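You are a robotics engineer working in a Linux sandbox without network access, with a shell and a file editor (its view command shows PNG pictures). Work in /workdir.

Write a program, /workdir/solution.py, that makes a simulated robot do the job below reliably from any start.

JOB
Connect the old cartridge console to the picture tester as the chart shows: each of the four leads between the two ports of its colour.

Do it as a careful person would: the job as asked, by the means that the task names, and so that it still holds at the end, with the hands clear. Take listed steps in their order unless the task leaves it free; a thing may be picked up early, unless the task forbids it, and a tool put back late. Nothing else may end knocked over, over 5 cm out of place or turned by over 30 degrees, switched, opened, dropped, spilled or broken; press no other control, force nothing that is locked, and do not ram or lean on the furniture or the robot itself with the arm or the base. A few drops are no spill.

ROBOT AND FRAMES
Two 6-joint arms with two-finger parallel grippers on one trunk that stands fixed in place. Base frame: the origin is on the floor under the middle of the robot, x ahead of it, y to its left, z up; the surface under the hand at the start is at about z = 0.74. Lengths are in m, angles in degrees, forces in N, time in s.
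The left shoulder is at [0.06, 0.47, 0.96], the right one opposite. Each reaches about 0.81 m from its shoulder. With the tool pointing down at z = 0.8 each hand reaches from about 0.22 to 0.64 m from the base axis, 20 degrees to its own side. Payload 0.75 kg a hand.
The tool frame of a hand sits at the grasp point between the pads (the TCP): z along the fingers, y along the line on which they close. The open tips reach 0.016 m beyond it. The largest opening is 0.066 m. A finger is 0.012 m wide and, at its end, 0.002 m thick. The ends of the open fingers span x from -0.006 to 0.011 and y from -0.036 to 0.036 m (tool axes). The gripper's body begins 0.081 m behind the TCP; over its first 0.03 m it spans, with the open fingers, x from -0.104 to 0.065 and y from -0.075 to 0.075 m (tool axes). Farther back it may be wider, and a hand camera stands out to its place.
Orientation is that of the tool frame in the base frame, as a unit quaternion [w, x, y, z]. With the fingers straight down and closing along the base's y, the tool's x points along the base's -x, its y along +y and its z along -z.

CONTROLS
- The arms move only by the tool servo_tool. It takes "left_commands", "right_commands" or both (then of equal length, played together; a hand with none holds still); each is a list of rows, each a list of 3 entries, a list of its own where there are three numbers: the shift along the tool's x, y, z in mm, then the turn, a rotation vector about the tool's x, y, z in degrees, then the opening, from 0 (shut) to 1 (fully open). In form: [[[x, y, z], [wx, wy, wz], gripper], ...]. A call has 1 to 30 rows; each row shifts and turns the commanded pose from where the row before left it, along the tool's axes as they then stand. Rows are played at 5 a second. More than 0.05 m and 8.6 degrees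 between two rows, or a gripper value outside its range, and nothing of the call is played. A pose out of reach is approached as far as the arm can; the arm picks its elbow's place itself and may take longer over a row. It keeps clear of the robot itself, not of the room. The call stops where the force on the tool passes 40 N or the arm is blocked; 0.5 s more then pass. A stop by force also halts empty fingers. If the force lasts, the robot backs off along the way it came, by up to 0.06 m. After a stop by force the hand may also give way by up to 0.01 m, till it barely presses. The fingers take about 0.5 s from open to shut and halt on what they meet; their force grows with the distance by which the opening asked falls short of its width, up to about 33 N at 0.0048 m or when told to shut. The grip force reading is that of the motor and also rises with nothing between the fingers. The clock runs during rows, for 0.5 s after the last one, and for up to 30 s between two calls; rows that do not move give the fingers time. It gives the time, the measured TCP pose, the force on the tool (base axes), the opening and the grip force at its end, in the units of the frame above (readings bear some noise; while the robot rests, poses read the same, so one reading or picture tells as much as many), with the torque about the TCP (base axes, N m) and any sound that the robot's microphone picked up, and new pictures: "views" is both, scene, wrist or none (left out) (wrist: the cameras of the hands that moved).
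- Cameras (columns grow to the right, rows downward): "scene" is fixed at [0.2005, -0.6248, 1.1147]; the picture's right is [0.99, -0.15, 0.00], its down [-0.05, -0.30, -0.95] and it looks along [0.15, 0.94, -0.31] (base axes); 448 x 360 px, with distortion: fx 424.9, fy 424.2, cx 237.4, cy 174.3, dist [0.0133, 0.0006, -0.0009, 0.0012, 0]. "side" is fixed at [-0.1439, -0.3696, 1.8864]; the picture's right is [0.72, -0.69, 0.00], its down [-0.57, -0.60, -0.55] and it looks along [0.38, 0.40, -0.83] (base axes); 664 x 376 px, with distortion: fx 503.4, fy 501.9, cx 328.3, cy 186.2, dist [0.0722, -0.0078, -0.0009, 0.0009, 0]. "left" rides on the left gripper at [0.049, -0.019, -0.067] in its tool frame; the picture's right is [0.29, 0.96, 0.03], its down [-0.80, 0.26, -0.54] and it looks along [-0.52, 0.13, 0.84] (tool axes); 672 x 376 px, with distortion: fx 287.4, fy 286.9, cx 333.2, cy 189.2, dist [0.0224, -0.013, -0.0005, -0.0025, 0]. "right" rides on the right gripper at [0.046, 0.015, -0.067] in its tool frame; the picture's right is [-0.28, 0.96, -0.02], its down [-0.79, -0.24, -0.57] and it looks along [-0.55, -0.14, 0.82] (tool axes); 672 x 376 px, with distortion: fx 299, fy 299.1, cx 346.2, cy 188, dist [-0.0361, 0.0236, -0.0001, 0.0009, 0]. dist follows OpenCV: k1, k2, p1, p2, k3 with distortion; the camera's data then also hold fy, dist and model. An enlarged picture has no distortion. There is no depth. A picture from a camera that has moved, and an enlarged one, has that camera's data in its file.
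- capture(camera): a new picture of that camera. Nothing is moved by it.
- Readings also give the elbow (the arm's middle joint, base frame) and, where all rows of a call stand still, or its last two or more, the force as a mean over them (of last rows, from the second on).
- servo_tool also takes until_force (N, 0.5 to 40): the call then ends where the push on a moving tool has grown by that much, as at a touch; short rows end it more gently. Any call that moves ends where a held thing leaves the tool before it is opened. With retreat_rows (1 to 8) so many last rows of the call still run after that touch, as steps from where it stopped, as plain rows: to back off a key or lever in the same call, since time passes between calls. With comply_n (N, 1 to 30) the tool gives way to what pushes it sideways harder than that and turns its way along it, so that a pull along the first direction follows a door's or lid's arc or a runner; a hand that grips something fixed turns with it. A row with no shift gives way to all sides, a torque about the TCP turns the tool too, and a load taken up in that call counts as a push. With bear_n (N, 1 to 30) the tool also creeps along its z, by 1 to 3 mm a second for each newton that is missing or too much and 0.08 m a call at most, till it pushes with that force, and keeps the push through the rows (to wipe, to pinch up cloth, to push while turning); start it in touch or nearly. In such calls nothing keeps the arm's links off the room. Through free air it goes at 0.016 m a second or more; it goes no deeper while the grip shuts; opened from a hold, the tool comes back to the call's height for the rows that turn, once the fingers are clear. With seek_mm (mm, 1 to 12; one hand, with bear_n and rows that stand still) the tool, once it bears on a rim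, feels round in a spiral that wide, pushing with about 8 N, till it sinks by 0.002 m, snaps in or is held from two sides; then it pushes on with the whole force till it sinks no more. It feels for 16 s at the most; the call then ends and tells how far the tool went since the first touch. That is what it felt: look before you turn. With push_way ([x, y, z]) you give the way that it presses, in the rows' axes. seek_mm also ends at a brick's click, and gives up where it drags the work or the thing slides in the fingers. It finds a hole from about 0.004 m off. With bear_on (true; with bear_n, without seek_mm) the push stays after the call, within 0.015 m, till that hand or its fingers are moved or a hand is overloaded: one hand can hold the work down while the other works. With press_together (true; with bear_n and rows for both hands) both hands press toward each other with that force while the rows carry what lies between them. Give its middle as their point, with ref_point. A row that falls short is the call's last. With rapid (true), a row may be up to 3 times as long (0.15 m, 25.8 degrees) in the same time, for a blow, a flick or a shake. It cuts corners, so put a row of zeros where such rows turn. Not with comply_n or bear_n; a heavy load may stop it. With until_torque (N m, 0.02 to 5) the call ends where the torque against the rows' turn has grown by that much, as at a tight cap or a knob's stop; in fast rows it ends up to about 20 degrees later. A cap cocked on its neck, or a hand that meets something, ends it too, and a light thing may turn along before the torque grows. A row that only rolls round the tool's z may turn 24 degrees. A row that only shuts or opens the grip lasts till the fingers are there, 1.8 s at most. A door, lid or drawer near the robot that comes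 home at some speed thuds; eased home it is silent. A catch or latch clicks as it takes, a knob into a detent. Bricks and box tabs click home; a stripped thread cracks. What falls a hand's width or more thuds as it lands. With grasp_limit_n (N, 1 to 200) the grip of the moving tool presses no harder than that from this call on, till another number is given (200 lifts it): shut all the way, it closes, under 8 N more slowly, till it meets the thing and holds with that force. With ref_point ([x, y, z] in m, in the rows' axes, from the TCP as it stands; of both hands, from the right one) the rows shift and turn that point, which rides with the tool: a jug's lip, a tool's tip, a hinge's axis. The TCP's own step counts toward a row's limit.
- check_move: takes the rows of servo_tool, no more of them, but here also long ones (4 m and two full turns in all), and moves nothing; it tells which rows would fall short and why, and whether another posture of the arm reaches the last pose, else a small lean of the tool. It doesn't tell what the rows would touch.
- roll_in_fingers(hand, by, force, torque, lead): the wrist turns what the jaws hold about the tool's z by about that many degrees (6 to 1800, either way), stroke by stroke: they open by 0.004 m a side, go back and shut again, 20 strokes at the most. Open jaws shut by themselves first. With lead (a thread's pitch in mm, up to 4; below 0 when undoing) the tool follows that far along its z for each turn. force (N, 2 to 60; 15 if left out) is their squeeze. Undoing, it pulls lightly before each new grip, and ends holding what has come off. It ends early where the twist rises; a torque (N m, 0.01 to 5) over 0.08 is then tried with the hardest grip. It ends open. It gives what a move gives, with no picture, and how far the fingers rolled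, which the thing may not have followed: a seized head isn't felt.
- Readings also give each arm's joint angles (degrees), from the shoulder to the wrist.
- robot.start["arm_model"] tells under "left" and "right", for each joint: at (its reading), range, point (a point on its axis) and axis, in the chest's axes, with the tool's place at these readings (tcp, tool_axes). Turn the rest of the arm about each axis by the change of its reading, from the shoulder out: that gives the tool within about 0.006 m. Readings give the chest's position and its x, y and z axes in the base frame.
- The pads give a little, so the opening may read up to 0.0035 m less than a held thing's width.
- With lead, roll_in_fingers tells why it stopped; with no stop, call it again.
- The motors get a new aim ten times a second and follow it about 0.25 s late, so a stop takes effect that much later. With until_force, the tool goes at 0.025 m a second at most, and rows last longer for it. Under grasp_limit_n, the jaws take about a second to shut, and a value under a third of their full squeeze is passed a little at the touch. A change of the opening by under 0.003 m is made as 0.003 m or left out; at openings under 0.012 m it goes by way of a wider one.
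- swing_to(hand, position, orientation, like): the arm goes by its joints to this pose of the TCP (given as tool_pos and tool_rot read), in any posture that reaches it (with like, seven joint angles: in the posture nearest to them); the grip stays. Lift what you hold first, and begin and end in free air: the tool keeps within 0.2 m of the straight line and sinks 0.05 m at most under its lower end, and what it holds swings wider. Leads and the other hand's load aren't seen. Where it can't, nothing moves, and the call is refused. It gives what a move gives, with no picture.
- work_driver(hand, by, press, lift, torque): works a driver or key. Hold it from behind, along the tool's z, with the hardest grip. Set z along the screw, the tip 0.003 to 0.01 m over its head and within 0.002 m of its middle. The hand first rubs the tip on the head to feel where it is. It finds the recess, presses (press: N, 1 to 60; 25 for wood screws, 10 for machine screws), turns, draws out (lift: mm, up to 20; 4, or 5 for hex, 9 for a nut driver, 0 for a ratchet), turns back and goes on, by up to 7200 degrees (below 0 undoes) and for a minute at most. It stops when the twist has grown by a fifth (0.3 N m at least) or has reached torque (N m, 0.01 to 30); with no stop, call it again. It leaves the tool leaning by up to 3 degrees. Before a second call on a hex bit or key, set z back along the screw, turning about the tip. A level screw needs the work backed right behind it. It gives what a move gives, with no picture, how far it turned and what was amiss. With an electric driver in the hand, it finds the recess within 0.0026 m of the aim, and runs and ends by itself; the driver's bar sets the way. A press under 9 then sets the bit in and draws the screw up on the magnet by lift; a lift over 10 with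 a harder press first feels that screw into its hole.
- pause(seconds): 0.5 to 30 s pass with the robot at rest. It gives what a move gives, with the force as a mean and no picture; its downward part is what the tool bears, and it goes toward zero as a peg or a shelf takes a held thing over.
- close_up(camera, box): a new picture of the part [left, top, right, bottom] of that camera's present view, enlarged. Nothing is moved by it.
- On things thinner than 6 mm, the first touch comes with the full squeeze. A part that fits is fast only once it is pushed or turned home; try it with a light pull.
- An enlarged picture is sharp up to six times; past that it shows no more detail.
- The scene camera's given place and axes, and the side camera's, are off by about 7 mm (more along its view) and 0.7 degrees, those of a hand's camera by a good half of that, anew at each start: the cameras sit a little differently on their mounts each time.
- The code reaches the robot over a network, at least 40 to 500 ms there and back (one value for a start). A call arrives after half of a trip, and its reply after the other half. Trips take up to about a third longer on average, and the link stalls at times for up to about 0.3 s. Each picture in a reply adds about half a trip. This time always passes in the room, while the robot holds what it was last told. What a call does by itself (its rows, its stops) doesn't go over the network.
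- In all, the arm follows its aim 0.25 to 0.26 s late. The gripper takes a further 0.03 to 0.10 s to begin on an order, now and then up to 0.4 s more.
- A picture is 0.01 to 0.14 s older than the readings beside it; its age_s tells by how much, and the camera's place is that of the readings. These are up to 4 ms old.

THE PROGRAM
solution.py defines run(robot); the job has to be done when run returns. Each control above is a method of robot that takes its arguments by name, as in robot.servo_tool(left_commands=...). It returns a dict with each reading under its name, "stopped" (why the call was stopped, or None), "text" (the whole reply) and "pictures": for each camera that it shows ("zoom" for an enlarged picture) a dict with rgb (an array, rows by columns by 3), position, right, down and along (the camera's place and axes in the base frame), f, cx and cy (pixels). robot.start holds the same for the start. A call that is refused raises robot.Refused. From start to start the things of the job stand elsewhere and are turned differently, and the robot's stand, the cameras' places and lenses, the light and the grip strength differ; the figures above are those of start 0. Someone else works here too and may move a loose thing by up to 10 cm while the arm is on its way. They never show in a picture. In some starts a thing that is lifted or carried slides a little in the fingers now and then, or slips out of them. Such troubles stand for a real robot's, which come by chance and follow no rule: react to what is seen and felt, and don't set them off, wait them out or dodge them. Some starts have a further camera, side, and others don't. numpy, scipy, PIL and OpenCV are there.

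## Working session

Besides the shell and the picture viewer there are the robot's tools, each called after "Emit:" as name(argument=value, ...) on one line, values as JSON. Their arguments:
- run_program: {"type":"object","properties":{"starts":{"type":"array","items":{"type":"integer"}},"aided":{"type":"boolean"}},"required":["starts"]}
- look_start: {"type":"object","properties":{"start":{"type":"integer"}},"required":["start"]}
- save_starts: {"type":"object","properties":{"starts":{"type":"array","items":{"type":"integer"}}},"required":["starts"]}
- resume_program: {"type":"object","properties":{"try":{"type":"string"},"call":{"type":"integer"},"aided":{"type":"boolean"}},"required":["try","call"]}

Start 0 reads:
t: 0.0
left_tool_pos: [0.3617, 0.3454, 1.0545]
left_tool_rot: [-0.008, 0.001, 1.0, 0.003]
left_contact_force: [-0.4, 0.9, 0.9]
left_ft_torque: [0.01, -0.02, 0.03]
left_gripper_width: 0.0659
left_grip_force: 0.1
left_joint angles: [22.4, -5.6, 0.0, 97.6, 0.1, 89.1, 22.3]
left_elbow: [0.088, 0.459, 1.2639]
right_tool_pos: [0.3518, -0.0212, 0.9825]
right_tool_rot: [-0.005, -0.002, 1.0, -0.008]
right_contact_force: [0.0, -1.0, -0.3]
right_ft_torque: [-0.01, 0.0, 0.02]
right_gripper_width: 0.0659
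right_grip_force: 0.0
right_joint angles: [57.0, 40.9, 0.0, 42.6, 0.0, 97.7, 56.8]
right_elbow: [0.191, -0.268, 1.1481]
chest position: [-0.0, 0.0, 0.9602]
chest axes: [[1.0, -0.0001, 0.0], [0.0001, 1.0, 0.0], [0.0, 0.0, 1.0]]
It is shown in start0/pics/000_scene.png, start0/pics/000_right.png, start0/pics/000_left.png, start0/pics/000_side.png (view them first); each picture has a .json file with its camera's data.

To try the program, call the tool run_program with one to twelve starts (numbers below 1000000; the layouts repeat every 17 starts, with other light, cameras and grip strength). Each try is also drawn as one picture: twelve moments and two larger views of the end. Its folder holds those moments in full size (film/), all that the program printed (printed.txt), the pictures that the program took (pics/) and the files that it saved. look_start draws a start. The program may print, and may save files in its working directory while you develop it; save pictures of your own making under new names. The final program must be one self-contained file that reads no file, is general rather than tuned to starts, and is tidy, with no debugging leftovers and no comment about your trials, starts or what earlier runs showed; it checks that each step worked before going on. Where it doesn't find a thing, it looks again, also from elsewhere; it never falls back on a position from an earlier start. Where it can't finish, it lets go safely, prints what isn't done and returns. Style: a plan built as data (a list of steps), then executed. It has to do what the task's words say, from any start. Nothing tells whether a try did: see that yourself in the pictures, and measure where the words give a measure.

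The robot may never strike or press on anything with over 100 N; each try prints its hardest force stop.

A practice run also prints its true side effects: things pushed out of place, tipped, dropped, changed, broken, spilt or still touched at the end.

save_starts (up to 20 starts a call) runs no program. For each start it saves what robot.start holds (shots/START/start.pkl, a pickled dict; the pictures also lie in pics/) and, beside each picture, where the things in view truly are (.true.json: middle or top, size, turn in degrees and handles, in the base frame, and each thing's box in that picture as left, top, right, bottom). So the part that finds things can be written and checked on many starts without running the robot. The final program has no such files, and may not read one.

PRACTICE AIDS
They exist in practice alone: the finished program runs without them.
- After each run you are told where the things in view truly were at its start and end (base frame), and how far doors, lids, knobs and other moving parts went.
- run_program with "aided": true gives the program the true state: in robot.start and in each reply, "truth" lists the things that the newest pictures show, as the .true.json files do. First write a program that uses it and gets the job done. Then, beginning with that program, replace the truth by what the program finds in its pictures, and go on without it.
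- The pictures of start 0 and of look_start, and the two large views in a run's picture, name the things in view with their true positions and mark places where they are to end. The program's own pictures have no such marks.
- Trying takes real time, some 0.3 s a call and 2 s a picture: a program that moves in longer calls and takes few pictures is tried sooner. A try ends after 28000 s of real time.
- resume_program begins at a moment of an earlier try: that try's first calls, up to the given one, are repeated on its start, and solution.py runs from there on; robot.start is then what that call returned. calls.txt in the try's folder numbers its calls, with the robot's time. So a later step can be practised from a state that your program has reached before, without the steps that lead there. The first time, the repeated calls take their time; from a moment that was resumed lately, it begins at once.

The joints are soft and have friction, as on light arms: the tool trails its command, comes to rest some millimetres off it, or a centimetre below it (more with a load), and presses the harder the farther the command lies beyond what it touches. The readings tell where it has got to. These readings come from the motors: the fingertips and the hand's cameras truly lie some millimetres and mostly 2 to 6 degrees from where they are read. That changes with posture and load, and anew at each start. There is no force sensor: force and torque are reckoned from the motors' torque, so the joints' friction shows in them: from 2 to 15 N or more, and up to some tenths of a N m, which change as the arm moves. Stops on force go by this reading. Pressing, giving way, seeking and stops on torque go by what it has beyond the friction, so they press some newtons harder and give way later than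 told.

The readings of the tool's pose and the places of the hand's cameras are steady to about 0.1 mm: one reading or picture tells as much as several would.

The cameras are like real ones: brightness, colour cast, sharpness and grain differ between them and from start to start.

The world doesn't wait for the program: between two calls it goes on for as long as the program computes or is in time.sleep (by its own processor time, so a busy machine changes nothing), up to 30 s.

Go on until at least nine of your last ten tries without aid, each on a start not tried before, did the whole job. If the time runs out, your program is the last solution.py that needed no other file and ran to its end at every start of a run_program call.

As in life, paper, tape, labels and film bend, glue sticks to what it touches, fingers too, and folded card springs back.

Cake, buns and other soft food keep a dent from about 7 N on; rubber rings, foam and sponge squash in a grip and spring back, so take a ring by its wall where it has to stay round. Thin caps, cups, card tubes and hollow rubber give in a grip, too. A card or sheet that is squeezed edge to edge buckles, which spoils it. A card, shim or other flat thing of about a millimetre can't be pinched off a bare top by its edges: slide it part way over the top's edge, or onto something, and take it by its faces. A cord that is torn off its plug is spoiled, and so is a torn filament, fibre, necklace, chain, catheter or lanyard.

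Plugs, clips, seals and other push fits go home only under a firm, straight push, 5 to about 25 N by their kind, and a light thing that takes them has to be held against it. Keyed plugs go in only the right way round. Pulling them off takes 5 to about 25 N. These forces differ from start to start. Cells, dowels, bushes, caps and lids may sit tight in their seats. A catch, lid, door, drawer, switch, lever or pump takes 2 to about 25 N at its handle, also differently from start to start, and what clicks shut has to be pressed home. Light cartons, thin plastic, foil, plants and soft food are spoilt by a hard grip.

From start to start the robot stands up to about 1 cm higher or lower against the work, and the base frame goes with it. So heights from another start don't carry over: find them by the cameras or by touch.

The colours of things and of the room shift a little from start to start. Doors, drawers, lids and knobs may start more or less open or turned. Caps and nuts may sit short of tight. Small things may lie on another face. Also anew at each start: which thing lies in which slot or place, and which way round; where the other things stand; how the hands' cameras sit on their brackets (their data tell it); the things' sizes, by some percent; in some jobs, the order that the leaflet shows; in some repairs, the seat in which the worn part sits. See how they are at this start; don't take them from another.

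```bash
cd /workdir; ls -laR . | head -60; cat start0/pics/*.json; nproc; free -g
```

```text
.:
total 16
drwxr-xr-x  4 agent agent 4096 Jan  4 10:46 .
drwxr-xr-x 22 root  root  4096 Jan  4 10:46 ..
drwxr-xr-x  2 agent agent 4096 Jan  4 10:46 pics
drwxr-xr-x  3 agent agent 4096 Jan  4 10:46 start0

./pics:
total 8
drwxr-xr-x 2 agent agent 4096 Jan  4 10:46 .
drwxr-xr-x 4 agent agent 4096 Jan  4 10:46 ..

./start0:
total 12
drwxr-xr-x 3 agent agent 4096 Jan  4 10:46 .
drwxr-xr-x 4 agent agent 4096 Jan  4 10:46 ..
drwxr-xr-x 2 agent agent 4096 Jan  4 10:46 pics

./start0/pics:
total 1316
drwxr-xr-x 2 agent agent   4096 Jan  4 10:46 .
drwxr-xr-x 3 agent agent   4096 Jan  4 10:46 ..
-rw-r--r-- 1 agent agent    275 Jan  1  1970 000_left.json
-rw-r--r-- 1 agent agent 352266 Jan  1  1970 000_left.png
-rw-r--r-- 1 agent agent    275 Jan  1  1970 000_right.json
-rw-r--r-- 1 agent agent 299698 Jan  1  1970 000_right.png
-rw-r--r-- 1 agent agent    277 Jan  1  1970 000_scene.json
-rw-r--r-- 1 agent agent 244456 Jan  1  1970 000_scene.png
-rw-r--r-- 1 agent agent    279 Jan  1  1970 000_side.json
-rw-r--r-- 1 agent agent 414114 Jan  1  1970 000_side.png
{"position": [0.313, 0.3247, 1.1238], "right": [-0.2879, 0.9574, -0.0216], "down": [0.8089, 0.2552, 0.5295], "along": [0.5126, 0.135, -0.848], "f": 287.4, "cx": 333.2, "cy": 189.2, "fy": 286.9, "dist": [0.0224, -0.013, -0.0005, -0.0025, 0], "model": "radial", "age_s": 0.041}{"position": [0.3065, -0.005, 1.0507], "right": [0.2766, 0.961, 0.0019], "down": [0.791, -0.2288, 0.5674], "along": [0.5458, -0.1555, -0.8234], "f": 299.0, "cx": 346.2, "cy": 188.0, "fy": 299.1, "dist": [-0.0361, 0.0236, -0.0001, 0.0009, 0], "model": "radial", "age_s": 0.04}{"position": [0.2005, -0.6248, 1.1147], "right": [0.9883, -0.1523, 0.0], "down": [-0.0465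, -0.3019, -0.9522], "along": [0.1451, 0.9411, -0.3054], "f": 424.9, "cx": 237.4, "cy": 174.3, "fy": 424.2, "dist": [0.0133, 0.0006, -0.0009, 0.0012, 0], "model": "radial", "age_s": 0.028}{"position": [-0.1439, -0.3696, 1.8864], "right": [0.7245, -0.6892, 0.0], "down": [-0.5738, -0.6032, -0.5539], "along": [0.3818, 0.4013, -0.8326], "f": 503.4, "cx": 328.3, "cy": 186.2, "fy": 501.9, "dist": [0.0722, -0.0078, -0.0009, 0.0009, 0], "model": "radial", "age_s": 0.014}2
               total        used        free      shared  buff/cache   available
Mem:               3           0           3           0           0           3
Swap:              0           0           0
```

View /workdir/start0/pics/000_scene.png

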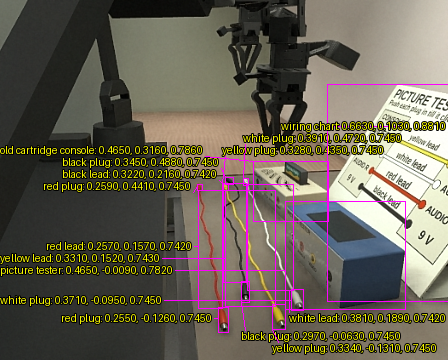

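View /workdir/start0/pics/000_right.png

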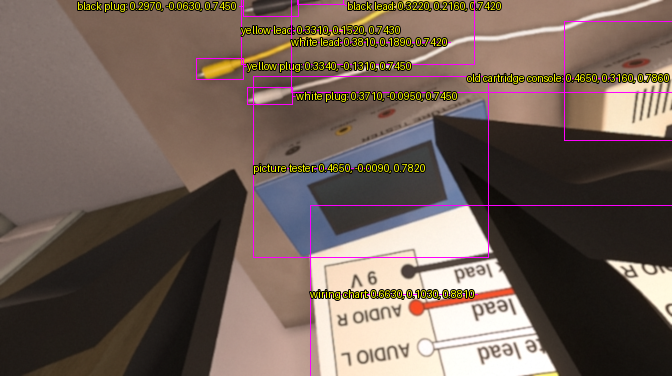

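View /workdir/start0/pics/000_left.png

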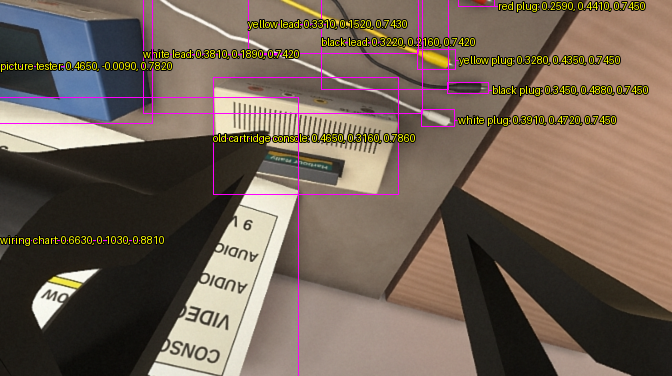

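View /workdir/start0/pics/000_side.png

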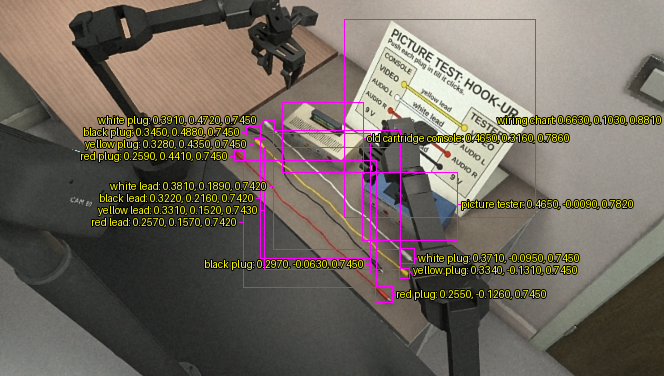

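Emit:
save_starts(starts=[0,1,2,3,4,5,6,7,8,9,10,11,12,13,14,15,16])

```text
shots/0: start.pkl, pics/000_scene.true.json, pics/000_right.true.json, pics/000_left.true.json, pics/000_side.true.json
shots/1: start.pkl, pics/000_scene.true.json, pics/000_right.true.json, pics/000_left.true.json, pics/000_side.true.json
shots/2: start.pkl, pics/000_scene.true.json, pics/000_right.true.json, pics/000_left.true.json, pics/000_side.true.json
shots/3: start.pkl, pics/000_scene.true.json, pics/000_right.true.json, pics/000_left.true.json, pics/000_side.true.json
shots/4: start.pkl, pics/000_scene.true.json, pics/000_right.true.json, pics/000_left.true.json, pics/000_side.true.json
shots/5: start.pkl, pics/000_scene.true.json, pics/000_right.true.json, pics/000_left.true.json, pics/000_side.true.json
shots/6: start.pkl, pics/000_scene.true.json, pics/000_right.true.json, pics/000_left.true.json, pics/000_side.true.json
shots/7: start.pkl, pics/000_scene.true.json, pics/000_right.true.json, pics/000_left.true.json, pics/000_side.true.json
shots/8: start.pkl, pics/000_scene.true.json, pics/000_right.true.json, pics/000_left.true.json, pics/000_side.true.json
shots/9: start.pkl, pics/000_scene.true.json, pics/000_right.true.json, pics/000_left.true.json, pics/000_side.true.json
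shots/10: start.pkl, pics/000_scene.true.json, pics/000_right.true.json, pics/000_left.true.json, pics/000_side.true.json
shots/11: start.pkl, pics/000_scene.true.json, pics/000_right.true.json, pics/000_left.true.json, pics/000_side.true.json
shots/12: start.pkl, pics/000_scene.true.json, pics/000_right.true.json, pics/000_left.true.json, pics/000_side.true.json
shots/13: start.pkl, pics/000_scene.true.json, pics/000_right.true.json, pics/000_left.true.json, pics/000_side.true.json
shots/14: start.pkl, pics/000_scene.true.json, pics/000_right.true.json, pics/000_left.true.json, pics/000_side.true.json
shots/15: start.pkl, pics/000_scene.true.json, pics/000_right.true.json, pics/000_left.true.json, pics/000_side.true.json
shots/16: start.pkl, pics/000_scene.true.json, pics/000_right.true.json, pics/000_left.true.json, pics/000_side.true.json
```

```bash
cd /workdir; ls -R shots | head -40; cat shots/0/pics/*scene.true.json; python3 -c "import cv2, scipy, numpy, sys; print(cv2.__version__, scipy.__version__, numpy.__version__, sys.version)"; pip list 2>/dev/null
```

```text
shots:
0
1
10
11
12
13
14
15
16
2
3
4
5
6
7
8
9

shots/0:
pics
start.pkl

shots/0/pics:
000_left.json
000_left.png
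000_left.true.json
000_right.json
000_right.png
000_right.true.json
000_scene.json
000_scene.png
000_scene.true.json
000_side.json
000_side.png
000_side.true.json

shots/1:
pics
start.pkl
{"time_s": 0.0, "things": [{"name": "red lead", "centre": [0.257, 0.157, 0.742], "corners": [[0.259, 0.419, 0.745], [0.255, -0.105, 0.745], [0.255, -0.105, 0.745], [0.259, 0.419, 0.745]], "top_z": 0.745, "box": [198, 190, 222, 308]}, {"name": "red plug", "centre": [0.259, 0.441, 0.745], "size": [0.012, 0.012, 0.047], "yaw": 0.0, "tilt": 90, "foot_top_z": [0.738, 0.753], "box": [197, 184, 202, 190]}, {"name": "red plug", "centre": [0.255, -0.126, 0.745], "size": [0.012, 0.012, 0.047], "yaw": 0.0, "tilt": 90, "foot_top_z": [0.738, 0.753], "box": [218, 307, 228, 332]}, {"name": "black lead", "centre": [0.322, 0.216, 0.742], "corners": [[0.3, -0.041, 0.745], [0.3, -0.041, 0.745], [0.352, 0.467, 0.745], [0.352, 0.467, 0.745]], "top_z": 0.745, "box": [223, 183, 246, 282]}, {"name": "black plug", "centre": [0.345, 0.488, 0.745], "size": [0.012, 0.012, 0.048], "yaw": 18.0, "tilt": 90, "foot_top_z": [0.738, 0.753], "box": [225, 177, 233, 184]}, {"name": "black plug", "centre": [0.297, -0.063, 0.745], "size": [0.012, 0.012, 0.048], "yaw": -6.0, "tilt": 90, "foot_top_z": [0.738, 0.753], "box": [241, 281, 249, 302]}, {"name": "yellow lead", "centre": [0.331, 0.152, 0.743], "corners": [[0.328, 0.414, 0.745], [0.333, -0.11, 0.745], [0.333, -0.11, 0.745], [0.328, 0.414, 0.745]], "top_z": 0.746, "box": [225, 190, 275, 306]}, {"name": "yellow plug", "centre": [0.328, 0.435, 0.745], "size": [0.012, 0.012, 0.047], "yaw": 0.0, "tilt": 90, "foot_top_z": [0.738, 0.753], "box": [222, 183, 228, 190]}, {"name": "yellow plug", "centre": [0.334, -0.131, 0.745], "size": [0.012, 0.012, 0.047], "yaw": 1.0, "tilt": 90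, "foot_top_z": [0.738, 0.753], "box": [272, 304, 285, 329]}, {"name": "white lead", "centre": [0.381, 0.189, 0.742], "corners": [[0.372, -0.073, 0.745], [0.372, -0.073, 0.745], [0.39, 0.45, 0.745], [0.39, 0.45, 0.745]], "top_z": 0.745, "box": [247, 184, 293, 290]}, {"name": "white plug", "centre": [0.391, 0.472, 0.745], "size": [0.012, 0.012, 0.047], "yaw": -2.0, "tilt": 90, "foot_top_z": [0.738, 0.753], "box": [243, 178, 248, 185]}, {"name": "white plug", "centre": [0.371, -0.095, 0.745], "size": [0.012, 0.012, 0.047], "yaw": -2.0, "tilt": 90, "foot_top_z": [0.738, 0.753], "box": [291, 289, 303, 310]}, {"name": "picture tester", "centre": [0.465, -0.009, 0.782], "size": [0.215, 0.103, 0.083], "yaw": -83.0, "tilt": 0, "foot_top_z": [0.74, 0.823], "box": [285, 201, 405, 309]}, {"name": "old cartridge console", "centre": [0.465, 0.316, 0.786], "size": [0.215, 0.103, 0.092], "yaw": -82.0, "tilt": 0, "foot_top_z": [0.74, 0.832], "box": [253, 161, 328, 221]}, {"name": "wiring chart", "centre": [0.663, 0.103, 0.881], "size": [0.445, 0.204, 0.281], "yaw": -91.0, "tilt": 0, "foot_top_z": [0.74, 1.021], "box": [327, 84, 477, 301]}]}4.12.0 1.16.1 2.3.5 3.13.15 (main, Aug  5 2026, 12:25:43) [GCC 15.3.0]
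```

```bash
cd /workdir; cat > dump.py <<'E'
import json,pickle,glob,numpy as np
for s in range(17):
    st=pickle.load(open(f'shots/{s}/start.pkl','rb'))
    if s==0:
        for k,v in st.items():
            if k=='pictures': print({c:{a:(b if a!='rgb' else b.shape) for a,b in p.items()} for c,p in v.items()})
            else: print(k,':',v)
    T={}
    print('== start',s, st['left_tool_pos'],st['right_tool_pos'], {c:(p['rgb'].shape[:2],np.round(p['position'],2).tolist()) for c,p in st['pictures'].items() if c in('scene','side')})
    seen=set()
    for f in sorted(glob.glob(f'shots/{s}/pics/*.true.json')):
        for t in json.load(open(f))['things']:
            k=(t['name'],tuple(t['centre']))
            if k in seen or 'lead' in t['name']: continue
            seen.add(k);T[k]=t
    for k in sorted(T):
        t=T[k];print('  ',t['name'],t['centre'],t.get('size'),t.get('yaw'),t.get('foot_top_z'), {a:b for a,b in t.items() if a not in('name','centre','size','yaw','tilt','foot_top_z','box')} or '')
E
python3 dump.py
```

```text
stopped : None
text : t: 0.0
left_tool_pos: [0.3617, 0.3454, 1.0545]
left_tool_rot: [-0.008, 0.001, 1.0, 0.003]
left_contact_force: [-0.4, 0.9, 0.9]
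left_ft_torque: [0.01, -0.02, 0.03]
left_gripper_width: 0.0659
left_grip_force: 0.1
left_joint angles: [22.4, -5.6, 0.0, 97.6, 0.1, 89.1, 22.3]
left_elbow: [0.088, 0.459, 1.2639]
right_tool_pos: [0.3518, -0.0212, 0.9825]
right_tool_rot: [-0.005, -0.002, 1.0, -0.008]
right_contact_force: [0.0, -1.0, -0.3]
right_ft_torque: [-0.01, 0.0, 0.02]
right_gripper_width: 0.0659
right_grip_force: 0.0
right_joint angles: [57.0, 40.9, 0.0, 42.6, 0.0, 97.7, 56.8]
right_elbow: [0.191, -0.268, 1.1481]
chest position: [-0.0, 0.0, 0.9602]
chest axes: [[1.0, -0.0001, 0.0], [0.0001, 1.0, 0.0], [0.0, 0.0, 1.0]]
t : 0.0
left_tool_pos : [0.3617, 0.3454, 1.0545]
left_tool_rot : [-0.008, 0.001, 1.0, 0.003]
left_contact_force : [-0.4, 0.9, 0.9]
left_ft_torque : [0.01, -0.02, 0.03]
left_gripper_width : 0.0659
left_grip_force : 0.1
left_joint angles : [22.4, -5.6, 0.0, 97.6, 0.1, 89.1, 22.3]
left_elbow : [0.088, 0.459, 1.2639]
right_tool_pos : [0.3518, -0.0212, 0.9825]
right_tool_rot : [-0.005, -0.002, 1.0, -0.008]
right_contact_force : [0.0, -1.0, -0.3]
right_ft_torque : [-0.01, 0.0, 0.02]
right_gripper_width : 0.0659
right_grip_force : 0.0
right_joint angles : [57.0, 40.9, 0.0, 42.6, 0.0, 97.7, 56.8]
right_elbow : [0.191, -0.268, 1.1481]
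chest position : [-0.0, 0.0, 0.9602]
chest axes : [[1.0, -0.0001, 0.0], [0.0001, 1.0, 0.0], [0.0, 0.0, 1.0]]
{'scene': {'position': array([ 0.2005, -0.6248,  1.1147]), 'right': array([ 0.9883, -0.1523,  0.    ]), 'down': array([-0.0465, -0.3019, -0.9522]), 'along': array([ 0.1451,  0.9411, -0.3054]), 'f': 424.9, 'cx': 237.4, 'cy': 174.3, 'fy': 424.2, 'dist': array([ 0.0133,  0.0006, -0.0009,  0.0012,  0.    ]), 'model': 'radial', 'age_s': 0.028, 'rgb': (360, 448, 3)}, 'right': {'position': array([ 0.3065, -0.005 ,  1.0507]), 'right': array([0.2766, 0.961 , 0.0019]), 'down': array([ 0.791 , -0.2288,  0.5674]), 'along': array([ 0.5458, -0.1555, -0.8234]), 'f': 299.0, 'cx': 346.2, 'cy': 188.0, 'fy': 299.1, 'dist': array([-0.0361,  0.0236, -0.0001,  0.0009,  0.    ]), 'model': 'radial', 'age_s': 0.04, 'rgb': (376, 672, 3)}, 'left': {'position': array([0.313 , 0.3247, 1.1238]), 'right': array([-0.2879,  0.9574, -0.0216]), 'down': array([0.8089, 0.2552, 0.5295]), 'along': array([ 0.5126,  0.135 , -0.848 ]), 'f': 287.4, 'cx': 333.2, 'cy': 189.2, 'fy': 286.9, 'dist': array([ 0.0224, -0.013 , -0.0005, -0.0025,  0.    ]), 'model': 'radial', 'age_s': 0.041, 'rgb': (376, 672, 3)}, 'side': {'position': array([-0.1439, -0.3696,  1.8864]), 'right': array([ 0.7245, -0.6892,  0.    ]), 'down': array([-0.5738, -0.6032, -0.5539]), 'along': array([ 0.3818,  0.4013, -0.8326]), 'f': 503.4, 'cx': 328.3, 'cy': 186.2, 'fy': 501.9, 'dist': array([ 0.0722, -0.0078, -0.0009,  0.0009,  0.    ]), 'model': 'radial', 'age_s': 0.014, 'rgb': (376, 664, 3)}}
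arm_model : {'left': {'at': [22.41, -5.62, 0.0, 97.55, 0.12, 89.05, 22.28], 'range': [[-175.0, 175.0], [-104.0, 70.0], [0.0, 0.0], [2.0, 178.0], [-175.0, 175.0], [-105.0, 126.0], [-175.0, 175.0]], 'point': [[0.06, 0.47, -0.048], [0.06, 0.47, 0.0], [0.06, 0.47, 0.0], [0.0877, 0.4586, 0.3044], [0.2724, 0.3824, 0.2976], [0.3648, 0.3443, 0.2942], [0.3631, 0.3448, 0.1895]], 'axis': [[0.0, 0.0, -1.0], [0.3812, 0.9245, 0.0], [0.0, 0.0, 0.0], [0.3812, 0.9245, 0.0], [-0.924, 0.3809, 0.0338], [0.3811, 0.9245, -0.0021], [0.0168, -0.0046, 0.9998]], 'slides': [False, False, False, False, False, False, False], 'tcp': [0.3616, 0.3452, 0.0945], 'tool_axes': [[-0.9999, 0.0013, 0.016], [0.0013, 1.0, 0.0046], [-0.016, 0.0046, -0.9999]]}, 'right': {'at': [56.98, 40.86, 0.0, 42.59, 0.04, 97.71, 56.76], 'range': [[-175.0, 175.0], [-104.0, 70.0], [0.0, 0.0], [2.0, 178.0], [-175.0, 175.0], [-105.0, 126.0], [-175.0, 175.0]], 'point': [[0.06, -0.47, -0.0481], [0.06, -0.47, 0.0], [0.06, -0.47, 0.0], [0.1915, -0.2677, 0.188], [0.2998, -0.1011, 0.2108], [0.3539, -0.0178, 0.2222], [0.3527, -0.0195, 0.1175]], 'axis': [[0.0, 0.0, 1.0], [-0.8385, 0.545, 0.0], [0.0, 0.0, 0.0], [-0.8385, 0.545, 0.0], [0.5414, 0.833, 0.1142], [-0.8385, 0.5449, 0.0007], [-0.0115, -0.0165, -0.9998]], 'slides': [False, False, False, False, False, False, False], 'tcp': [0.3517, -0.0211, 0.0225], 'tool_axes': [[-0.9999, -0.003, 0.0108], [-0.0032, 0.9999, -0.0165], [-0.0107, -0.0165, -0.9998]]}}
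== start 0 [0.3617, 0.3454, 1.0545] [0.3518, -0.0212, 0.9825] {'scene': ((360, 448), [0.2, -0.62, 1.11]), 'side': ((376, 664), [-0.14, -0.37, 1.89])}
   black plug [0.297, -0.063, 0.745] [0.012, 0.012, 0.048] -6.0 [0.738, 0.753] 
   black plug [0.345, 0.488, 0.745] [0.012, 0.012, 0.048] 18.0 [0.738, 0.753] 
   old cartridge console [0.465, 0.316, 0.786] [0.215, 0.103, 0.092] -82.0 [0.74, 0.832] 
   picture tester [0.465, -0.009, 0.782] [0.215, 0.103, 0.083] -83.0 [0.74, 0.823] 
   red plug [0.255, -0.126, 0.745] [0.012, 0.012, 0.047] 0.0 [0.738, 0.753] 
   red plug [0.259, 0.441, 0.745] [0.012, 0.012, 0.047] 0.0 [0.738, 0.753] 
   white plug [0.371, -0.095, 0.745] [0.012, 0.012, 0.047] -2.0 [0.738, 0.753] 
   white plug [0.391, 0.472, 0.745] [0.012, 0.012, 0.047] -2.0 [0.738, 0.753] 
   wiring chart [0.663, 0.103, 0.881] [0.445, 0.204, 0.281] -91.0 [0.74, 1.021] 
   yellow plug [0.328, 0.435, 0.745] [0.012, 0.012, 0.047] 0.0 [0.738, 0.753] 
   yellow plug [0.334, -0.131, 0.745] [0.012, 0.012, 0.047] 1.0 [0.738, 0.753] 
== start 1 [0.3311, 0.2553, 1.0943] [0.3433, -0.0794, 1.0088] {'scene': ((360, 448), [0.04, 0.9, 1.09]), 'side': ((376, 664), [-0.08, 1.18, 2.07])}
   black plug [0.307, -0.247, 0.75] [0.012, 0.012, 0.049] -5.0 [0.742, 0.758] 
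   black plug [0.38, 0.313, 0.75] [0.012, 0.012, 0.049] -19.0 [0.742, 0.758] 
   old cartridge console [0.546, 0.247, 0.791] [0.216, 0.103, 0.092] -87.0 [0.745, 0.837] 
   picture tester [0.535, -0.07, 0.786] [0.216, 0.103, 0.084] -89.0 [0.745, 0.828] 
   red plug [0.308, -0.104, 0.75] [0.012, 0.012, 0.047] -5.0 [0.742, 0.758] 
   red plug [0.361, 0.457, 0.75] [0.012, 0.012, 0.047] -6.0 [0.742, 0.758] 
   white plug [0.423, -0.133, 0.75] [0.012, 0.012, 0.047] -6.0 [0.742, 0.758] 
   white plug [0.485, 0.431, 0.75] [0.012, 0.012, 0.047] -6.0 [0.742, 0.758] 
   yellow plug [0.387, -0.111, 0.75] [0.012, 0.012, 0.047] -4.0 [0.742, 0.758] 
   yellow plug [0.426, 0.455, 0.75] [0.012, 0.012, 0.047] -4.0 [0.742, 0.758] 
== start 2 [0.351, 0.0152, 0.9821] [0.3452, -0.2859, 1.0625] {'scene': ((360, 448), [0.21, 0.74, 1.11]), 'side': ((376, 664), [-0.1, -1.0, 1.58])}
   black plug [0.352, -0.428, 0.744] [0.012, 0.012, 0.048] -1.0 [0.737, 0.752] 
   black plug [0.358, 0.135, 0.745] [0.012, 0.012, 0.048] -7.0 [0.737, 0.753] 
   old cartridge console [0.523, 0.002, 0.784] [0.211, 0.101, 0.09] -108.0 [0.739, 0.829] 
   picture tester [0.498, -0.245, 0.78] [0.211, 0.101, 0.082] -111.0 [0.739, 0.821] 
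   red plug [0.277, -0.299, 0.744] [0.012, 0.012, 0.046] -11.0 [0.737, 0.752] 
   red plug [0.387, 0.256, 0.744] [0.012, 0.012, 0.046] -11.0 [0.737, 0.752] 
   white plug [0.324, -0.357, 0.744] [0.012, 0.012, 0.046] 170.0 [0.737, 0.752] 
   white plug [0.438, 0.196, 0.744] [0.012, 0.012, 0.046] -12.0 [0.737, 0.752] 
   wiring chart [0.713, -0.116, 0.868] [0.408, 0.187, 0.258] -95.0 [0.739, 0.997] 
   yellow plug [0.3, -0.425, 0.744] [0.012, 0.012, 0.046] -11.0 [0.737, 0.752] 
   yellow plug [0.41, 0.13, 0.744] [0.012, 0.012, 0.046] -11.0 [0.737, 0.752] 
== start 3 [0.3494, 0.0442, 1.019] [0.2962, -0.1925, 1.0882] {'scene': ((360, 448), [-0.03, 1.03, 1.39]), 'side': ((376, 664), [-0.21, -0.45, 1.54])}
   black plug [0.278, -0.312, 0.748] [0.011, 0.011, 0.047] -2.0 [0.74, 0.755] 
   black plug [0.299, 0.255, 0.748] [0.011, 0.011, 0.047] -2.0 [0.74, 0.755] 
   old cartridge console [0.458, 0.051, 0.787] [0.209, 0.1, 0.089] -92.0 [0.742, 0.832] 
   picture tester [0.445, -0.195, 0.783] [0.209, 0.1, 0.081] -83.0 [0.742, 0.823] 
   red plug [0.221, -0.318, 0.748] [0.011, 0.011, 0.046] -4.0 [0.74, 0.755] 
   red plug [0.256, 0.247, 0.748] [0.011, 0.011, 0.046] -4.0 [0.74, 0.755] 
   white plug [0.33, -0.28, 0.748] [0.011, 0.011, 0.046] -25.0 [0.74, 0.757] 
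   white plug [0.387, 0.272, 0.748] [0.011, 0.011, 0.046] -6.0 [0.74, 0.755] 
   wiring chart [0.642, -0.02, 0.884] [0.449, 0.206, 0.284] -93.0 [0.742, 1.026] 
   yellow plug [0.312, 0.175, 0.748] [0.011, 0.011, 0.046] 5.0 [0.74, 0.755] 
   yellow plug [0.358, -0.389, 0.748] [0.011, 0.011, 0.046] 4.0 [0.74, 0.755] 
== start 4 [0.2722, 0.0972, 1.0563] [0.3771, -0.1762, 0.9826] {'scene': ((360, 448), [0.16, 0.81, 1.22]), 'side': ((376, 664), [-0.01, 0.7, 1.87])}
   black plug [0.349, 0.361, 0.743] [0.012, 0.012, 0.049] 1.0 [0.735, 0.75] 
   black plug [0.351, -0.195, 0.743] [0.012, 0.012, 0.049] -1.0 [0.735, 0.75] 
   old cartridge console [0.523, 0.175, 0.784] [0.219, 0.105, 0.094] -89.0 [0.737, 0.831] 
   picture tester [0.523, -0.087, 0.779] [0.219, 0.105, 0.085] -77.0 [0.737, 0.822] 
   red plug [0.279, 0.301, 0.743] [0.012, 0.012, 0.048] 3.0 [0.735, 0.75] 
   red plug [0.313, -0.266, 0.743] [0.012, 0.012, 0.048] 3.0 [0.735, 0.75] 
   white plug [0.411, 0.27, 0.743] [0.012, 0.012, 0.048] 7.0 [0.735, 0.75] 
   white plug [0.476, -0.294, 0.743] [0.012, 0.012, 0.048] 7.0 [0.735, 0.75] 
   wiring chart [0.711, 0.049, 0.88] [0.452, 0.207, 0.286] -86.0 [0.737, 1.023] 
   yellow plug [0.339, -0.325, 0.743] [0.012, 0.012, 0.048] 0.0 [0.735, 0.75] 
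   yellow plug [0.358, 0.237, 0.743] [0.012, 0.012, 0.048] 2.0 [0.735, 0.75] 
== start 5 [0.347, 0.0596, 1.0144] [0.2949, -0.1953, 1.0978] {'scene': ((360, 448), [0.05, 0.75, 1.22]), 'side': ((376, 664), [0.12, -0.69, 1.46])}
   black plug [0.289, 0.196, 0.743] [0.012, 0.012, 0.049] 5.0 [0.735, 0.75] 
   black plug [0.343, -0.37, 0.743] [0.012, 0.012, 0.049] 5.0 [0.735, 0.75] 
   old cartridge console [0.477, 0.118, 0.783] [0.216, 0.103, 0.092] -96.0 [0.737, 0.829] 
   picture tester [0.495, -0.138, 0.779] [0.216, 0.103, 0.083] -90.0 [0.737, 0.82] 
   red plug [0.246, 0.269, 0.743] [0.012, 0.012, 0.047] 2.0 [0.735, 0.75] 
   red plug [0.262, -0.298, 0.743] [0.012, 0.012, 0.047] 2.0 [0.735, 0.75] 
   white plug [0.393, 0.316, 0.743] [0.012, 0.012, 0.047] 1.0 [0.735, 0.75] 
   white plug [0.402, -0.251, 0.743] [0.012, 0.012, 0.047] 1.0 [0.735, 0.75] 
   wiring chart [0.667, -0.025, 0.861] [0.391, 0.179, 0.247] -89.0 [0.737, 0.984] 
   yellow plug [0.318, 0.317, 0.743] [0.012, 0.012, 0.047] 3.0 [0.735, 0.75] 
   yellow plug [0.348, -0.25, 0.743] [0.012, 0.012, 0.047] 3.0 [0.735, 0.75] 
== start 6 [0.3341, 0.2522, 1.1125] [0.2778, -0.0774, 1.0577] {'scene': ((360, 448), [0.08, 0.85, 1.11]), 'side': ((376, 664), [0.23, -0.65, 1.36])}
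   black plug [0.316, 0.314, 0.752] [0.012, 0.012, 0.048] 3.0 [0.744, 0.759] 
   black plug [0.351, -0.252, 0.752] [0.012, 0.012, 0.048] 3.0 [0.744, 0.759] 
   old cartridge console [0.492, 0.295, 0.791] [0.212, 0.101, 0.091] -85.0 [0.746, 0.837] 
   picture tester [0.536, -0.012, 0.787] [0.212, 0.101, 0.082] -84.0 [0.746, 0.828] 
   red plug [0.267, 0.383, 0.752] [0.012, 0.012, 0.046] 5.0 [0.744, 0.759] 
   red plug [0.32, -0.181, 0.752] [0.012, 0.012, 0.046] 5.0 [0.744, 0.759] 
   white plug [0.389, 0.403, 0.752] [0.012, 0.012, 0.046] 5.0 [0.744, 0.759] 
   white plug [0.44, -0.162, 0.752] [0.012, 0.012, 0.046] 5.0 [0.744, 0.759] 
   yellow plug [0.356, 0.406, 0.752] [0.012, 0.012, 0.046] 5.0 [0.744, 0.759] 
   yellow plug [0.406, -0.158, 0.752] [0.012, 0.012, 0.046] 5.0 [0.744, 0.759] 
== start 7 [0.2753, 0.0875, 1.0684] [0.3227, -0.1418, 1.0049] {'scene': ((360, 448), [0.11, -0.79, 1.21]), 'side': ((376, 664), [0.33, 0.89, 1.76])}
   black plug [0.317, 0.218, 0.743] [0.011, 0.011, 0.047] 11.0 [0.736, 0.751] 
   black plug [0.422, -0.336, 0.743] [0.011, 0.011, 0.047] 7.0 [0.736, 0.751] 
   old cartridge console [0.51, 0.162, 0.783] [0.208, 0.099, 0.089] -87.0 [0.738, 0.827] 
   picture tester [0.498, -0.113, 0.778] [0.208, 0.099, 0.081] -87.0 [0.738, 0.819] 
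   red plug [0.259, 0.344, 0.743] [0.011, 0.011, 0.045] 2.0 [0.736, 0.751] 
   red plug [0.283, -0.221, 0.743] [0.011, 0.011, 0.045] 2.0 [0.736, 0.751] 
   white plug [0.368, 0.285, 0.743] [0.011, 0.011, 0.045] 8.0 [0.736, 0.751] 
   white plug [0.444, -0.274, 0.743] [0.011, 0.011, 0.045] 8.0 [0.736, 0.751] 
   wiring chart [0.706, 0.009, 0.868] [0.413, 0.189, 0.261] -87.0 [0.738, 0.999] 
   yellow plug [0.363, -0.209, 0.743] [0.011, 0.011, 0.045] -9.0 [0.736, 0.751] 
   yellow plug [0.444, 0.345, 0.743] [0.011, 0.011, 0.045] 173.0 [0.736, 0.751] 
== start 8 [0.3538, 0.2223, 1.0368] [0.3453, -0.0683, 1.0268] {'scene': ((360, 448), [-0.07, 1.15, 1.4]), 'side': ((376, 664), [0.6, 0.98, 1.73])}
   black plug [0.321, -0.142, 0.74] [0.011, 0.011, 0.046] 0.0 [0.732, 0.747] 
   black plug [0.321, 0.425, 0.74] [0.011, 0.011, 0.046] 0.0 [0.732, 0.747] 
   old cartridge console [0.518, 0.225, 0.778] [0.206, 0.099, 0.088] -101.0 [0.734, 0.823] 
   picture tester [0.514, -0.037, 0.774] [0.206, 0.099, 0.08] -99.0 [0.734, 0.814] 
   red plug [0.277, -0.206, 0.74] [0.011, 0.011, 0.045] -3.0 [0.732, 0.747] 
   red plug [0.31, 0.359, 0.74] [0.011, 0.011, 0.045] -3.0 [0.732, 0.747] 
   white plug [0.398, 0.361, 0.74] [0.011, 0.011, 0.045] 1.0 [0.732, 0.747] 
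   white plug [0.408, -0.204, 0.74] [0.011, 0.011, 0.045] 1.0 [0.732, 0.747] 
   wiring chart [0.712, 0.101, 0.866] [0.417, 0.191, 0.264] -91.0 [0.734, 0.998] 
   yellow plug [0.36, -0.105, 0.74] [0.011, 0.011, 0.045] -7.0 [0.732, 0.747] 
   yellow plug [0.431, 0.456, 0.74] [0.011, 0.011, 0.045] -7.0 [0.732, 0.747] 
== start 9 [0.3389, 0.098, 1.0409] [0.3614, -0.2082, 1.0174] {'scene': ((360, 448), [0.21, 0.76, 1.13]), 'side': ((376, 664), [0.07, -0.74, 1.38])}
   black plug [0.248, -0.319, 0.736] [0.012, 0.012, 0.049] -6.0 [0.728, 0.744] 
   black plug [0.302, 0.247, 0.736] [0.012, 0.012, 0.049] -5.0 [0.728, 0.744] 
   old cartridge console [0.467, 0.111, 0.777] [0.218, 0.104, 0.093] -95.0 [0.731, 0.824] 
   picture tester [0.434, -0.165, 0.773] [0.218, 0.104, 0.084] -95.0 [0.731, 0.815] 
   red plug [0.19, -0.33, 0.736] [0.012, 0.012, 0.048] -7.0 [0.728, 0.744] 
   red plug [0.254, 0.234, 0.736] [0.012, 0.012, 0.048] -6.0 [0.728, 0.744] 
   white plug [0.351, -0.377, 0.736] [0.012, 0.012, 0.048] -4.0 [0.728, 0.744] 
   white plug [0.386, 0.189, 0.736] [0.012, 0.012, 0.048] -4.0 [0.728, 0.744] 
   wiring chart [0.643, -0.063, 0.867] [0.432, 0.198, 0.273] -95.0 [0.73, 1.004] 
   yellow plug [0.282, -0.315, 0.736] [0.012, 0.012, 0.048] -5.0 [0.728, 0.744] 
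   yellow plug [0.334, 0.25, 0.736] [0.012, 0.012, 0.048] -5.0 [0.728, 0.744] 
== start 10 [0.3144, 0.1611, 1.0423] [0.3479, -0.0525, 0.9782] {'scene': ((360, 448), [0.07, -0.66, 1.16]), 'side': ((376, 664), [0.18, 0.78, 1.43])}
   black plug [0.297, -0.187, 0.739] [0.012, 0.012, 0.049] 166.0 [0.732, 0.747] 
   black plug [0.344, 0.37, 0.739] [0.012, 0.012, 0.049] -4.0 [0.732, 0.747] 
   old cartridge console [0.519, 0.241, 0.78] [0.216, 0.103, 0.092] -89.0 [0.734, 0.826] 
   picture tester [0.485, -0.048, 0.776] [0.216, 0.103, 0.084] -97.0 [0.734, 0.817] 
   red plug [0.28, -0.115, 0.739] [0.012, 0.012, 0.047] -6.0 [0.732, 0.747] 
   red plug [0.399, 0.436, 0.739] [0.012, 0.012, 0.047] -14.0 [0.732, 0.747] 
   white plug [0.374, -0.217, 0.739] [0.012, 0.012, 0.047] -5.0 [0.732, 0.747] 
   white plug [0.428, 0.348, 0.739] [0.012, 0.012, 0.047] -5.0 [0.732, 0.747] 
   wiring chart [0.694, 0.074, 0.861] [0.403, 0.185, 0.255] -92.0 [0.734, 0.989] 
   yellow plug [0.337, -0.197, 0.739] [0.012, 0.012, 0.047] -5.0 [0.732, 0.747] 
   yellow plug [0.393, 0.368, 0.739] [0.012, 0.012, 0.047] -7.0 [0.732, 0.747] 
== start 11 [0.3506, 0.2279, 1.0843] [0.3368, -0.1001, 0.9847] {'scene': ((360, 448), [0.19, -0.73, 1.17]), 'side': ((376, 664), [0.11, 0.21, 1.77])}
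   black plug [0.278, -0.155, 0.746] [0.012, 0.012, 0.048] -38.0 [0.737, 0.754] 
   black plug [0.367, 0.4, 0.745] [0.012, 0.012, 0.048] -5.0 [0.738, 0.753] 
   old cartridge console [0.518, 0.175, 0.786] [0.214, 0.102, 0.092] -95.0 [0.74, 0.832] 
   picture tester [0.507, -0.096, 0.781] [0.214, 0.102, 0.083] -67.0 [0.74, 0.823] 
   red plug [0.307, 0.312, 0.745] [0.012, 0.012, 0.047] 1.0 [0.738, 0.753] 
   red plug [0.316, -0.255, 0.745] [0.012, 0.012, 0.047] 0.0 [0.738, 0.753] 
   white plug [0.369, -0.131, 0.745] [0.012, 0.012, 0.047] -17.0 [0.738, 0.753] 
   white plug [0.466, 0.426, 0.745] [0.012, 0.012, 0.047] -8.0 [0.738, 0.753] 
   wiring chart [0.713, 0.091, 0.881] [0.446, 0.204, 0.282] -96.0 [0.74, 1.022] 
   yellow plug [0.368, -0.254, 0.745] [0.012, 0.012, 0.047] 176.0 [0.738, 0.753] 
   yellow plug [0.39, 0.299, 0.745] [0.012, 0.012, 0.047] 21.0 [0.738, 0.753] 
== start 12 [0.3178, 0.1543, 1.0369] [0.2772, -0.0802, 1.0742] {'scene': ((360, 448), [0.0, 0.8, 1.21]), 'side': ((376, 664), [0.15, -0.69, 1.37])}
   black plug [0.284, 0.385, 0.751] [0.011, 0.011, 0.047] 3.0 [0.743, 0.758] 
   black plug [0.315, -0.182, 0.751] [0.011, 0.011, 0.047] 3.0 [0.743, 0.758] 
   old cartridge console [0.485, 0.204, 0.79] [0.21, 0.1, 0.09] -81.0 [0.745, 0.835] 
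   picture tester [0.506, -0.038, 0.786] [0.21, 0.1, 0.081] -86.0 [0.745, 0.827] 
   red plug [0.247, 0.351, 0.751] [0.011, 0.011, 0.046] 4.0 [0.743, 0.758] 
   red plug [0.285, -0.214, 0.751] [0.011, 0.011, 0.046] 4.0 [0.743, 0.758] 
   white plug [0.415, 0.353, 0.751] [0.011, 0.011, 0.046] 0.0 [0.743, 0.758] 
   white plug [0.442, -0.213, 0.751] [0.011, 0.011, 0.046] 3.0 [0.743, 0.758] 
   wiring chart [0.691, 0.082, 0.889] [0.453, 0.208, 0.286] -87.0 [0.745, 1.032] 
   yellow plug [0.343, 0.267, 0.751] [0.011, 0.011, 0.046] 8.0 [0.743, 0.758] 
   yellow plug [0.422, -0.293, 0.751] [0.011, 0.011, 0.046] 8.0 [0.743, 0.758] 
== start 13 [0.3308, 0.1204, 0.9916] [0.313, -0.1634, 1.0517] {'scene': ((360, 448), [0.03, 1.12, 1.32]), 'side': ((376, 664), [0.49, 1.24, 1.95])}
   black plug [0.266, -0.214, 0.752] [0.012, 0.012, 0.049] -5.0 [0.745, 0.76] 
   black plug [0.326, 0.342, 0.752] [0.012, 0.012, 0.049] -5.0 [0.745, 0.76] 
   old cartridge console [0.468, 0.116, 0.793] [0.216, 0.103, 0.092] -113.0 [0.747, 0.839] 
   picture tester [0.442, -0.15, 0.789] [0.216, 0.103, 0.083] -99.0 [0.747, 0.83] 
   red plug [0.233, -0.325, 0.752] [0.012, 0.012, 0.047] -3.0 [0.745, 0.76] 
   red plug [0.26, 0.241, 0.752] [0.012, 0.012, 0.047] -3.0 [0.745, 0.76] 
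   white plug [0.336, -0.253, 0.752] [0.012, 0.012, 0.047] -5.0 [0.745, 0.76] 
   white plug [0.385, 0.312, 0.752] [0.012, 0.012, 0.047] -5.0 [0.745, 0.76] 
   wiring chart [0.661, -0.004, 0.881] [0.424, 0.195, 0.268] -94.0 [0.747, 1.015] 
   yellow plug [0.278, -0.325, 0.752] [0.012, 0.012, 0.047] -4.0 [0.745, 0.76] 
   yellow plug [0.394, 0.211, 0.753] [0.012, 0.012, 0.047] -48.0 [0.744, 0.761] 
== start 14 [0.3128, 0.1643, 1.0984] [0.3263, -0.1323, 1.0351] {'scene': ((360, 448), [0.08, -0.7, 1.22]), 'side': ((376, 664), [-0.49, -0.62, 1.49])}
   black plug [0.312, -0.212, 0.739] [0.011, 0.011, 0.047] -2.0 [0.732, 0.747] 
   black plug [0.347, 0.353, 0.739] [0.011, 0.011, 0.047] -4.0 [0.732, 0.747] 
   old cartridge console [0.513, 0.213, 0.779] [0.209, 0.1, 0.089] -81.0 [0.734, 0.823] 
   picture tester [0.484, -0.06, 0.774] [0.209, 0.1, 0.081] -90.0 [0.734, 0.815] 
   red plug [0.293, 0.279, 0.739] [0.011, 0.011, 0.046] 6.0 [0.732, 0.747] 
   red plug [0.354, -0.277, 0.739] [0.011, 0.011, 0.046] 4.0 [0.732, 0.747] 
   white plug [0.384, -0.216, 0.739] [0.011, 0.011, 0.046] -4.0 [0.732, 0.747] 
   white plug [0.419, 0.349, 0.739] [0.011, 0.011, 0.046] -4.0 [0.732, 0.747] 
   wiring chart [0.691, -0.019, 0.864] [0.411, 0.188, 0.26] -96.0 [0.734, 0.994] 
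   yellow plug [0.36, -0.215, 0.739] [0.011, 0.011, 0.046] 0.0 [0.732, 0.747] 
   yellow plug [0.383, 0.351, 0.739] [0.011, 0.011, 0.046] -4.0 [0.732, 0.747] 
== start 15 [0.2683, 0.1077, 1.0785] [0.3405, -0.0906, 1.0258] {'scene': ((360, 448), [0.08, 0.8, 1.06]), 'side': ((376, 664), [0.2, 0.97, 1.62])}
   black plug [0.308, 0.308, 0.739] [0.012, 0.012, 0.048] 2.0 [0.732, 0.747] 
   black plug [0.325, -0.26, 0.739] [0.012, 0.012, 0.048] 2.0 [0.732, 0.747] 
   old cartridge console [0.486, 0.211, 0.779] [0.211, 0.101, 0.09] -100.0 [0.734, 0.824] 
   picture tester [0.497, -0.067, 0.775] [0.211, 0.101, 0.082] -86.0 [0.734, 0.816] 
   red plug [0.272, -0.241, 0.739] [0.012, 0.012, 0.046] 0.0 [0.732, 0.747] 
   red plug [0.273, 0.325, 0.739] [0.012, 0.012, 0.046] 0.0 [0.732, 0.747] 
   white plug [0.391, 0.323, 0.739] [0.012, 0.012, 0.046] 6.0 [0.732, 0.747] 
   white plug [0.453, -0.24, 0.739] [0.012, 0.012, 0.046] 6.0 [0.732, 0.747] 
   wiring chart [0.699, 0.057, 0.861] [0.403, 0.185, 0.255] -87.0 [0.734, 0.989] 
   yellow plug [0.349, 0.32, 0.739] [0.012, 0.012, 0.046] 1.0 [0.732, 0.747] 
   yellow plug [0.361, -0.246, 0.739] [0.012, 0.012, 0.046] 1.0 [0.732, 0.747] 
== start 16 [0.3412, 0.0876, 0.9794] [0.314, -0.1622, 1.0905] {'scene': ((360, 448), [0.27, -0.77, 1.25]), 'side': ((376, 664), [-0.26, 0.45, 1.37])}
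   black plug [0.286, 0.258, 0.74] [0.012, 0.012, 0.048] 4.0 [0.733, 0.748] 
   black plug [0.324, -0.308, 0.74] [0.012, 0.012, 0.048] 4.0 [0.733, 0.748] 
   old cartridge console [0.469, 0.17, 0.78] [0.213, 0.102, 0.091] -83.0 [0.735, 0.826] 
   picture tester [0.489, -0.143, 0.776] [0.213, 0.102, 0.082] -90.0 [0.735, 0.817] 
   red plug [0.237, 0.299, 0.74] [0.012, 0.012, 0.046] 5.0 [0.733, 0.748] 
   red plug [0.285, -0.265, 0.74] [0.012, 0.012, 0.046] 5.0 [0.733, 0.748] 
   white plug [0.383, 0.319, 0.74] [0.012, 0.012, 0.046] 2.0 [0.733, 0.748] 
   white plug [0.403, -0.248, 0.74] [0.012, 0.012, 0.046] 2.0 [0.733, 0.748] 
   wiring chart [0.671, 0.037, 0.872] [0.434, 0.199, 0.274] -83.0 [0.735, 1.009] 
   yellow plug [0.317, 0.297, 0.74] [0.012, 0.012, 0.046] 5.0 [0.733, 0.748] 
   yellow plug [0.363, -0.267, 0.74] [0.012, 0.012, 0.046] 5.0 [0.733, 0.748] 
```

```bash
cd /workdir; mkdir -p v; cat > mont.py <<'E'
import sys,cv2,numpy as np
def mont(files,cols,out,w=None):
    ims=[cv2.imread(f) if isinstance(f,str) else f for f in files]
    if w: ims=[cv2.resize(i,(w,int(i.shape[0]*w/i.shape[1])),interpolation=cv2.INTER_AREA if w<i.shape[1] else cv2.INTER_CUBIC) for i in ims]
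    H=max(i.shape[0] for i in ims);W=max(i.shape[1] for i in ims)
    rows=(len(ims)+cols-1)//cols
    M=np.zeros((rows*H,cols*W,3),np.uint8)
    for k,i in enumerate(ims):
        M[k//cols*H:k//cols*H+i.shape[0],k%cols*W:k%cols*W+i.shape[1]]=i
        if isinstance(files[k],str): cv2.putText(M,'/'.join(files[k].replace('/pics','').split('/')[-2:]),(k%cols*W+4,k//cols*H+14),0,0.45,(0,255,0),1)
    cv2.imwrite(out,M)
if __name__=='__main__':
    mont(sys.argv[4:],int(sys.argv[2]),sys.argv[1],int(sys.argv[3]) or None)
E
python3 mont.py v/a.png 4 0 shots/{0,1,2,3,4,5,6,7,8,9,10,11}/pics/000_scene.png; python3 mont.py v/b.png 3 0 shots/{0,1,2,3,4,5,6,7,8,9,11,13}/pics/000_side.png; python3 mont.py v/c.png 3 0 shots/{1,2,4,7,11,13}/pics/000_{left,right}.png
```

```text
(no output)
```

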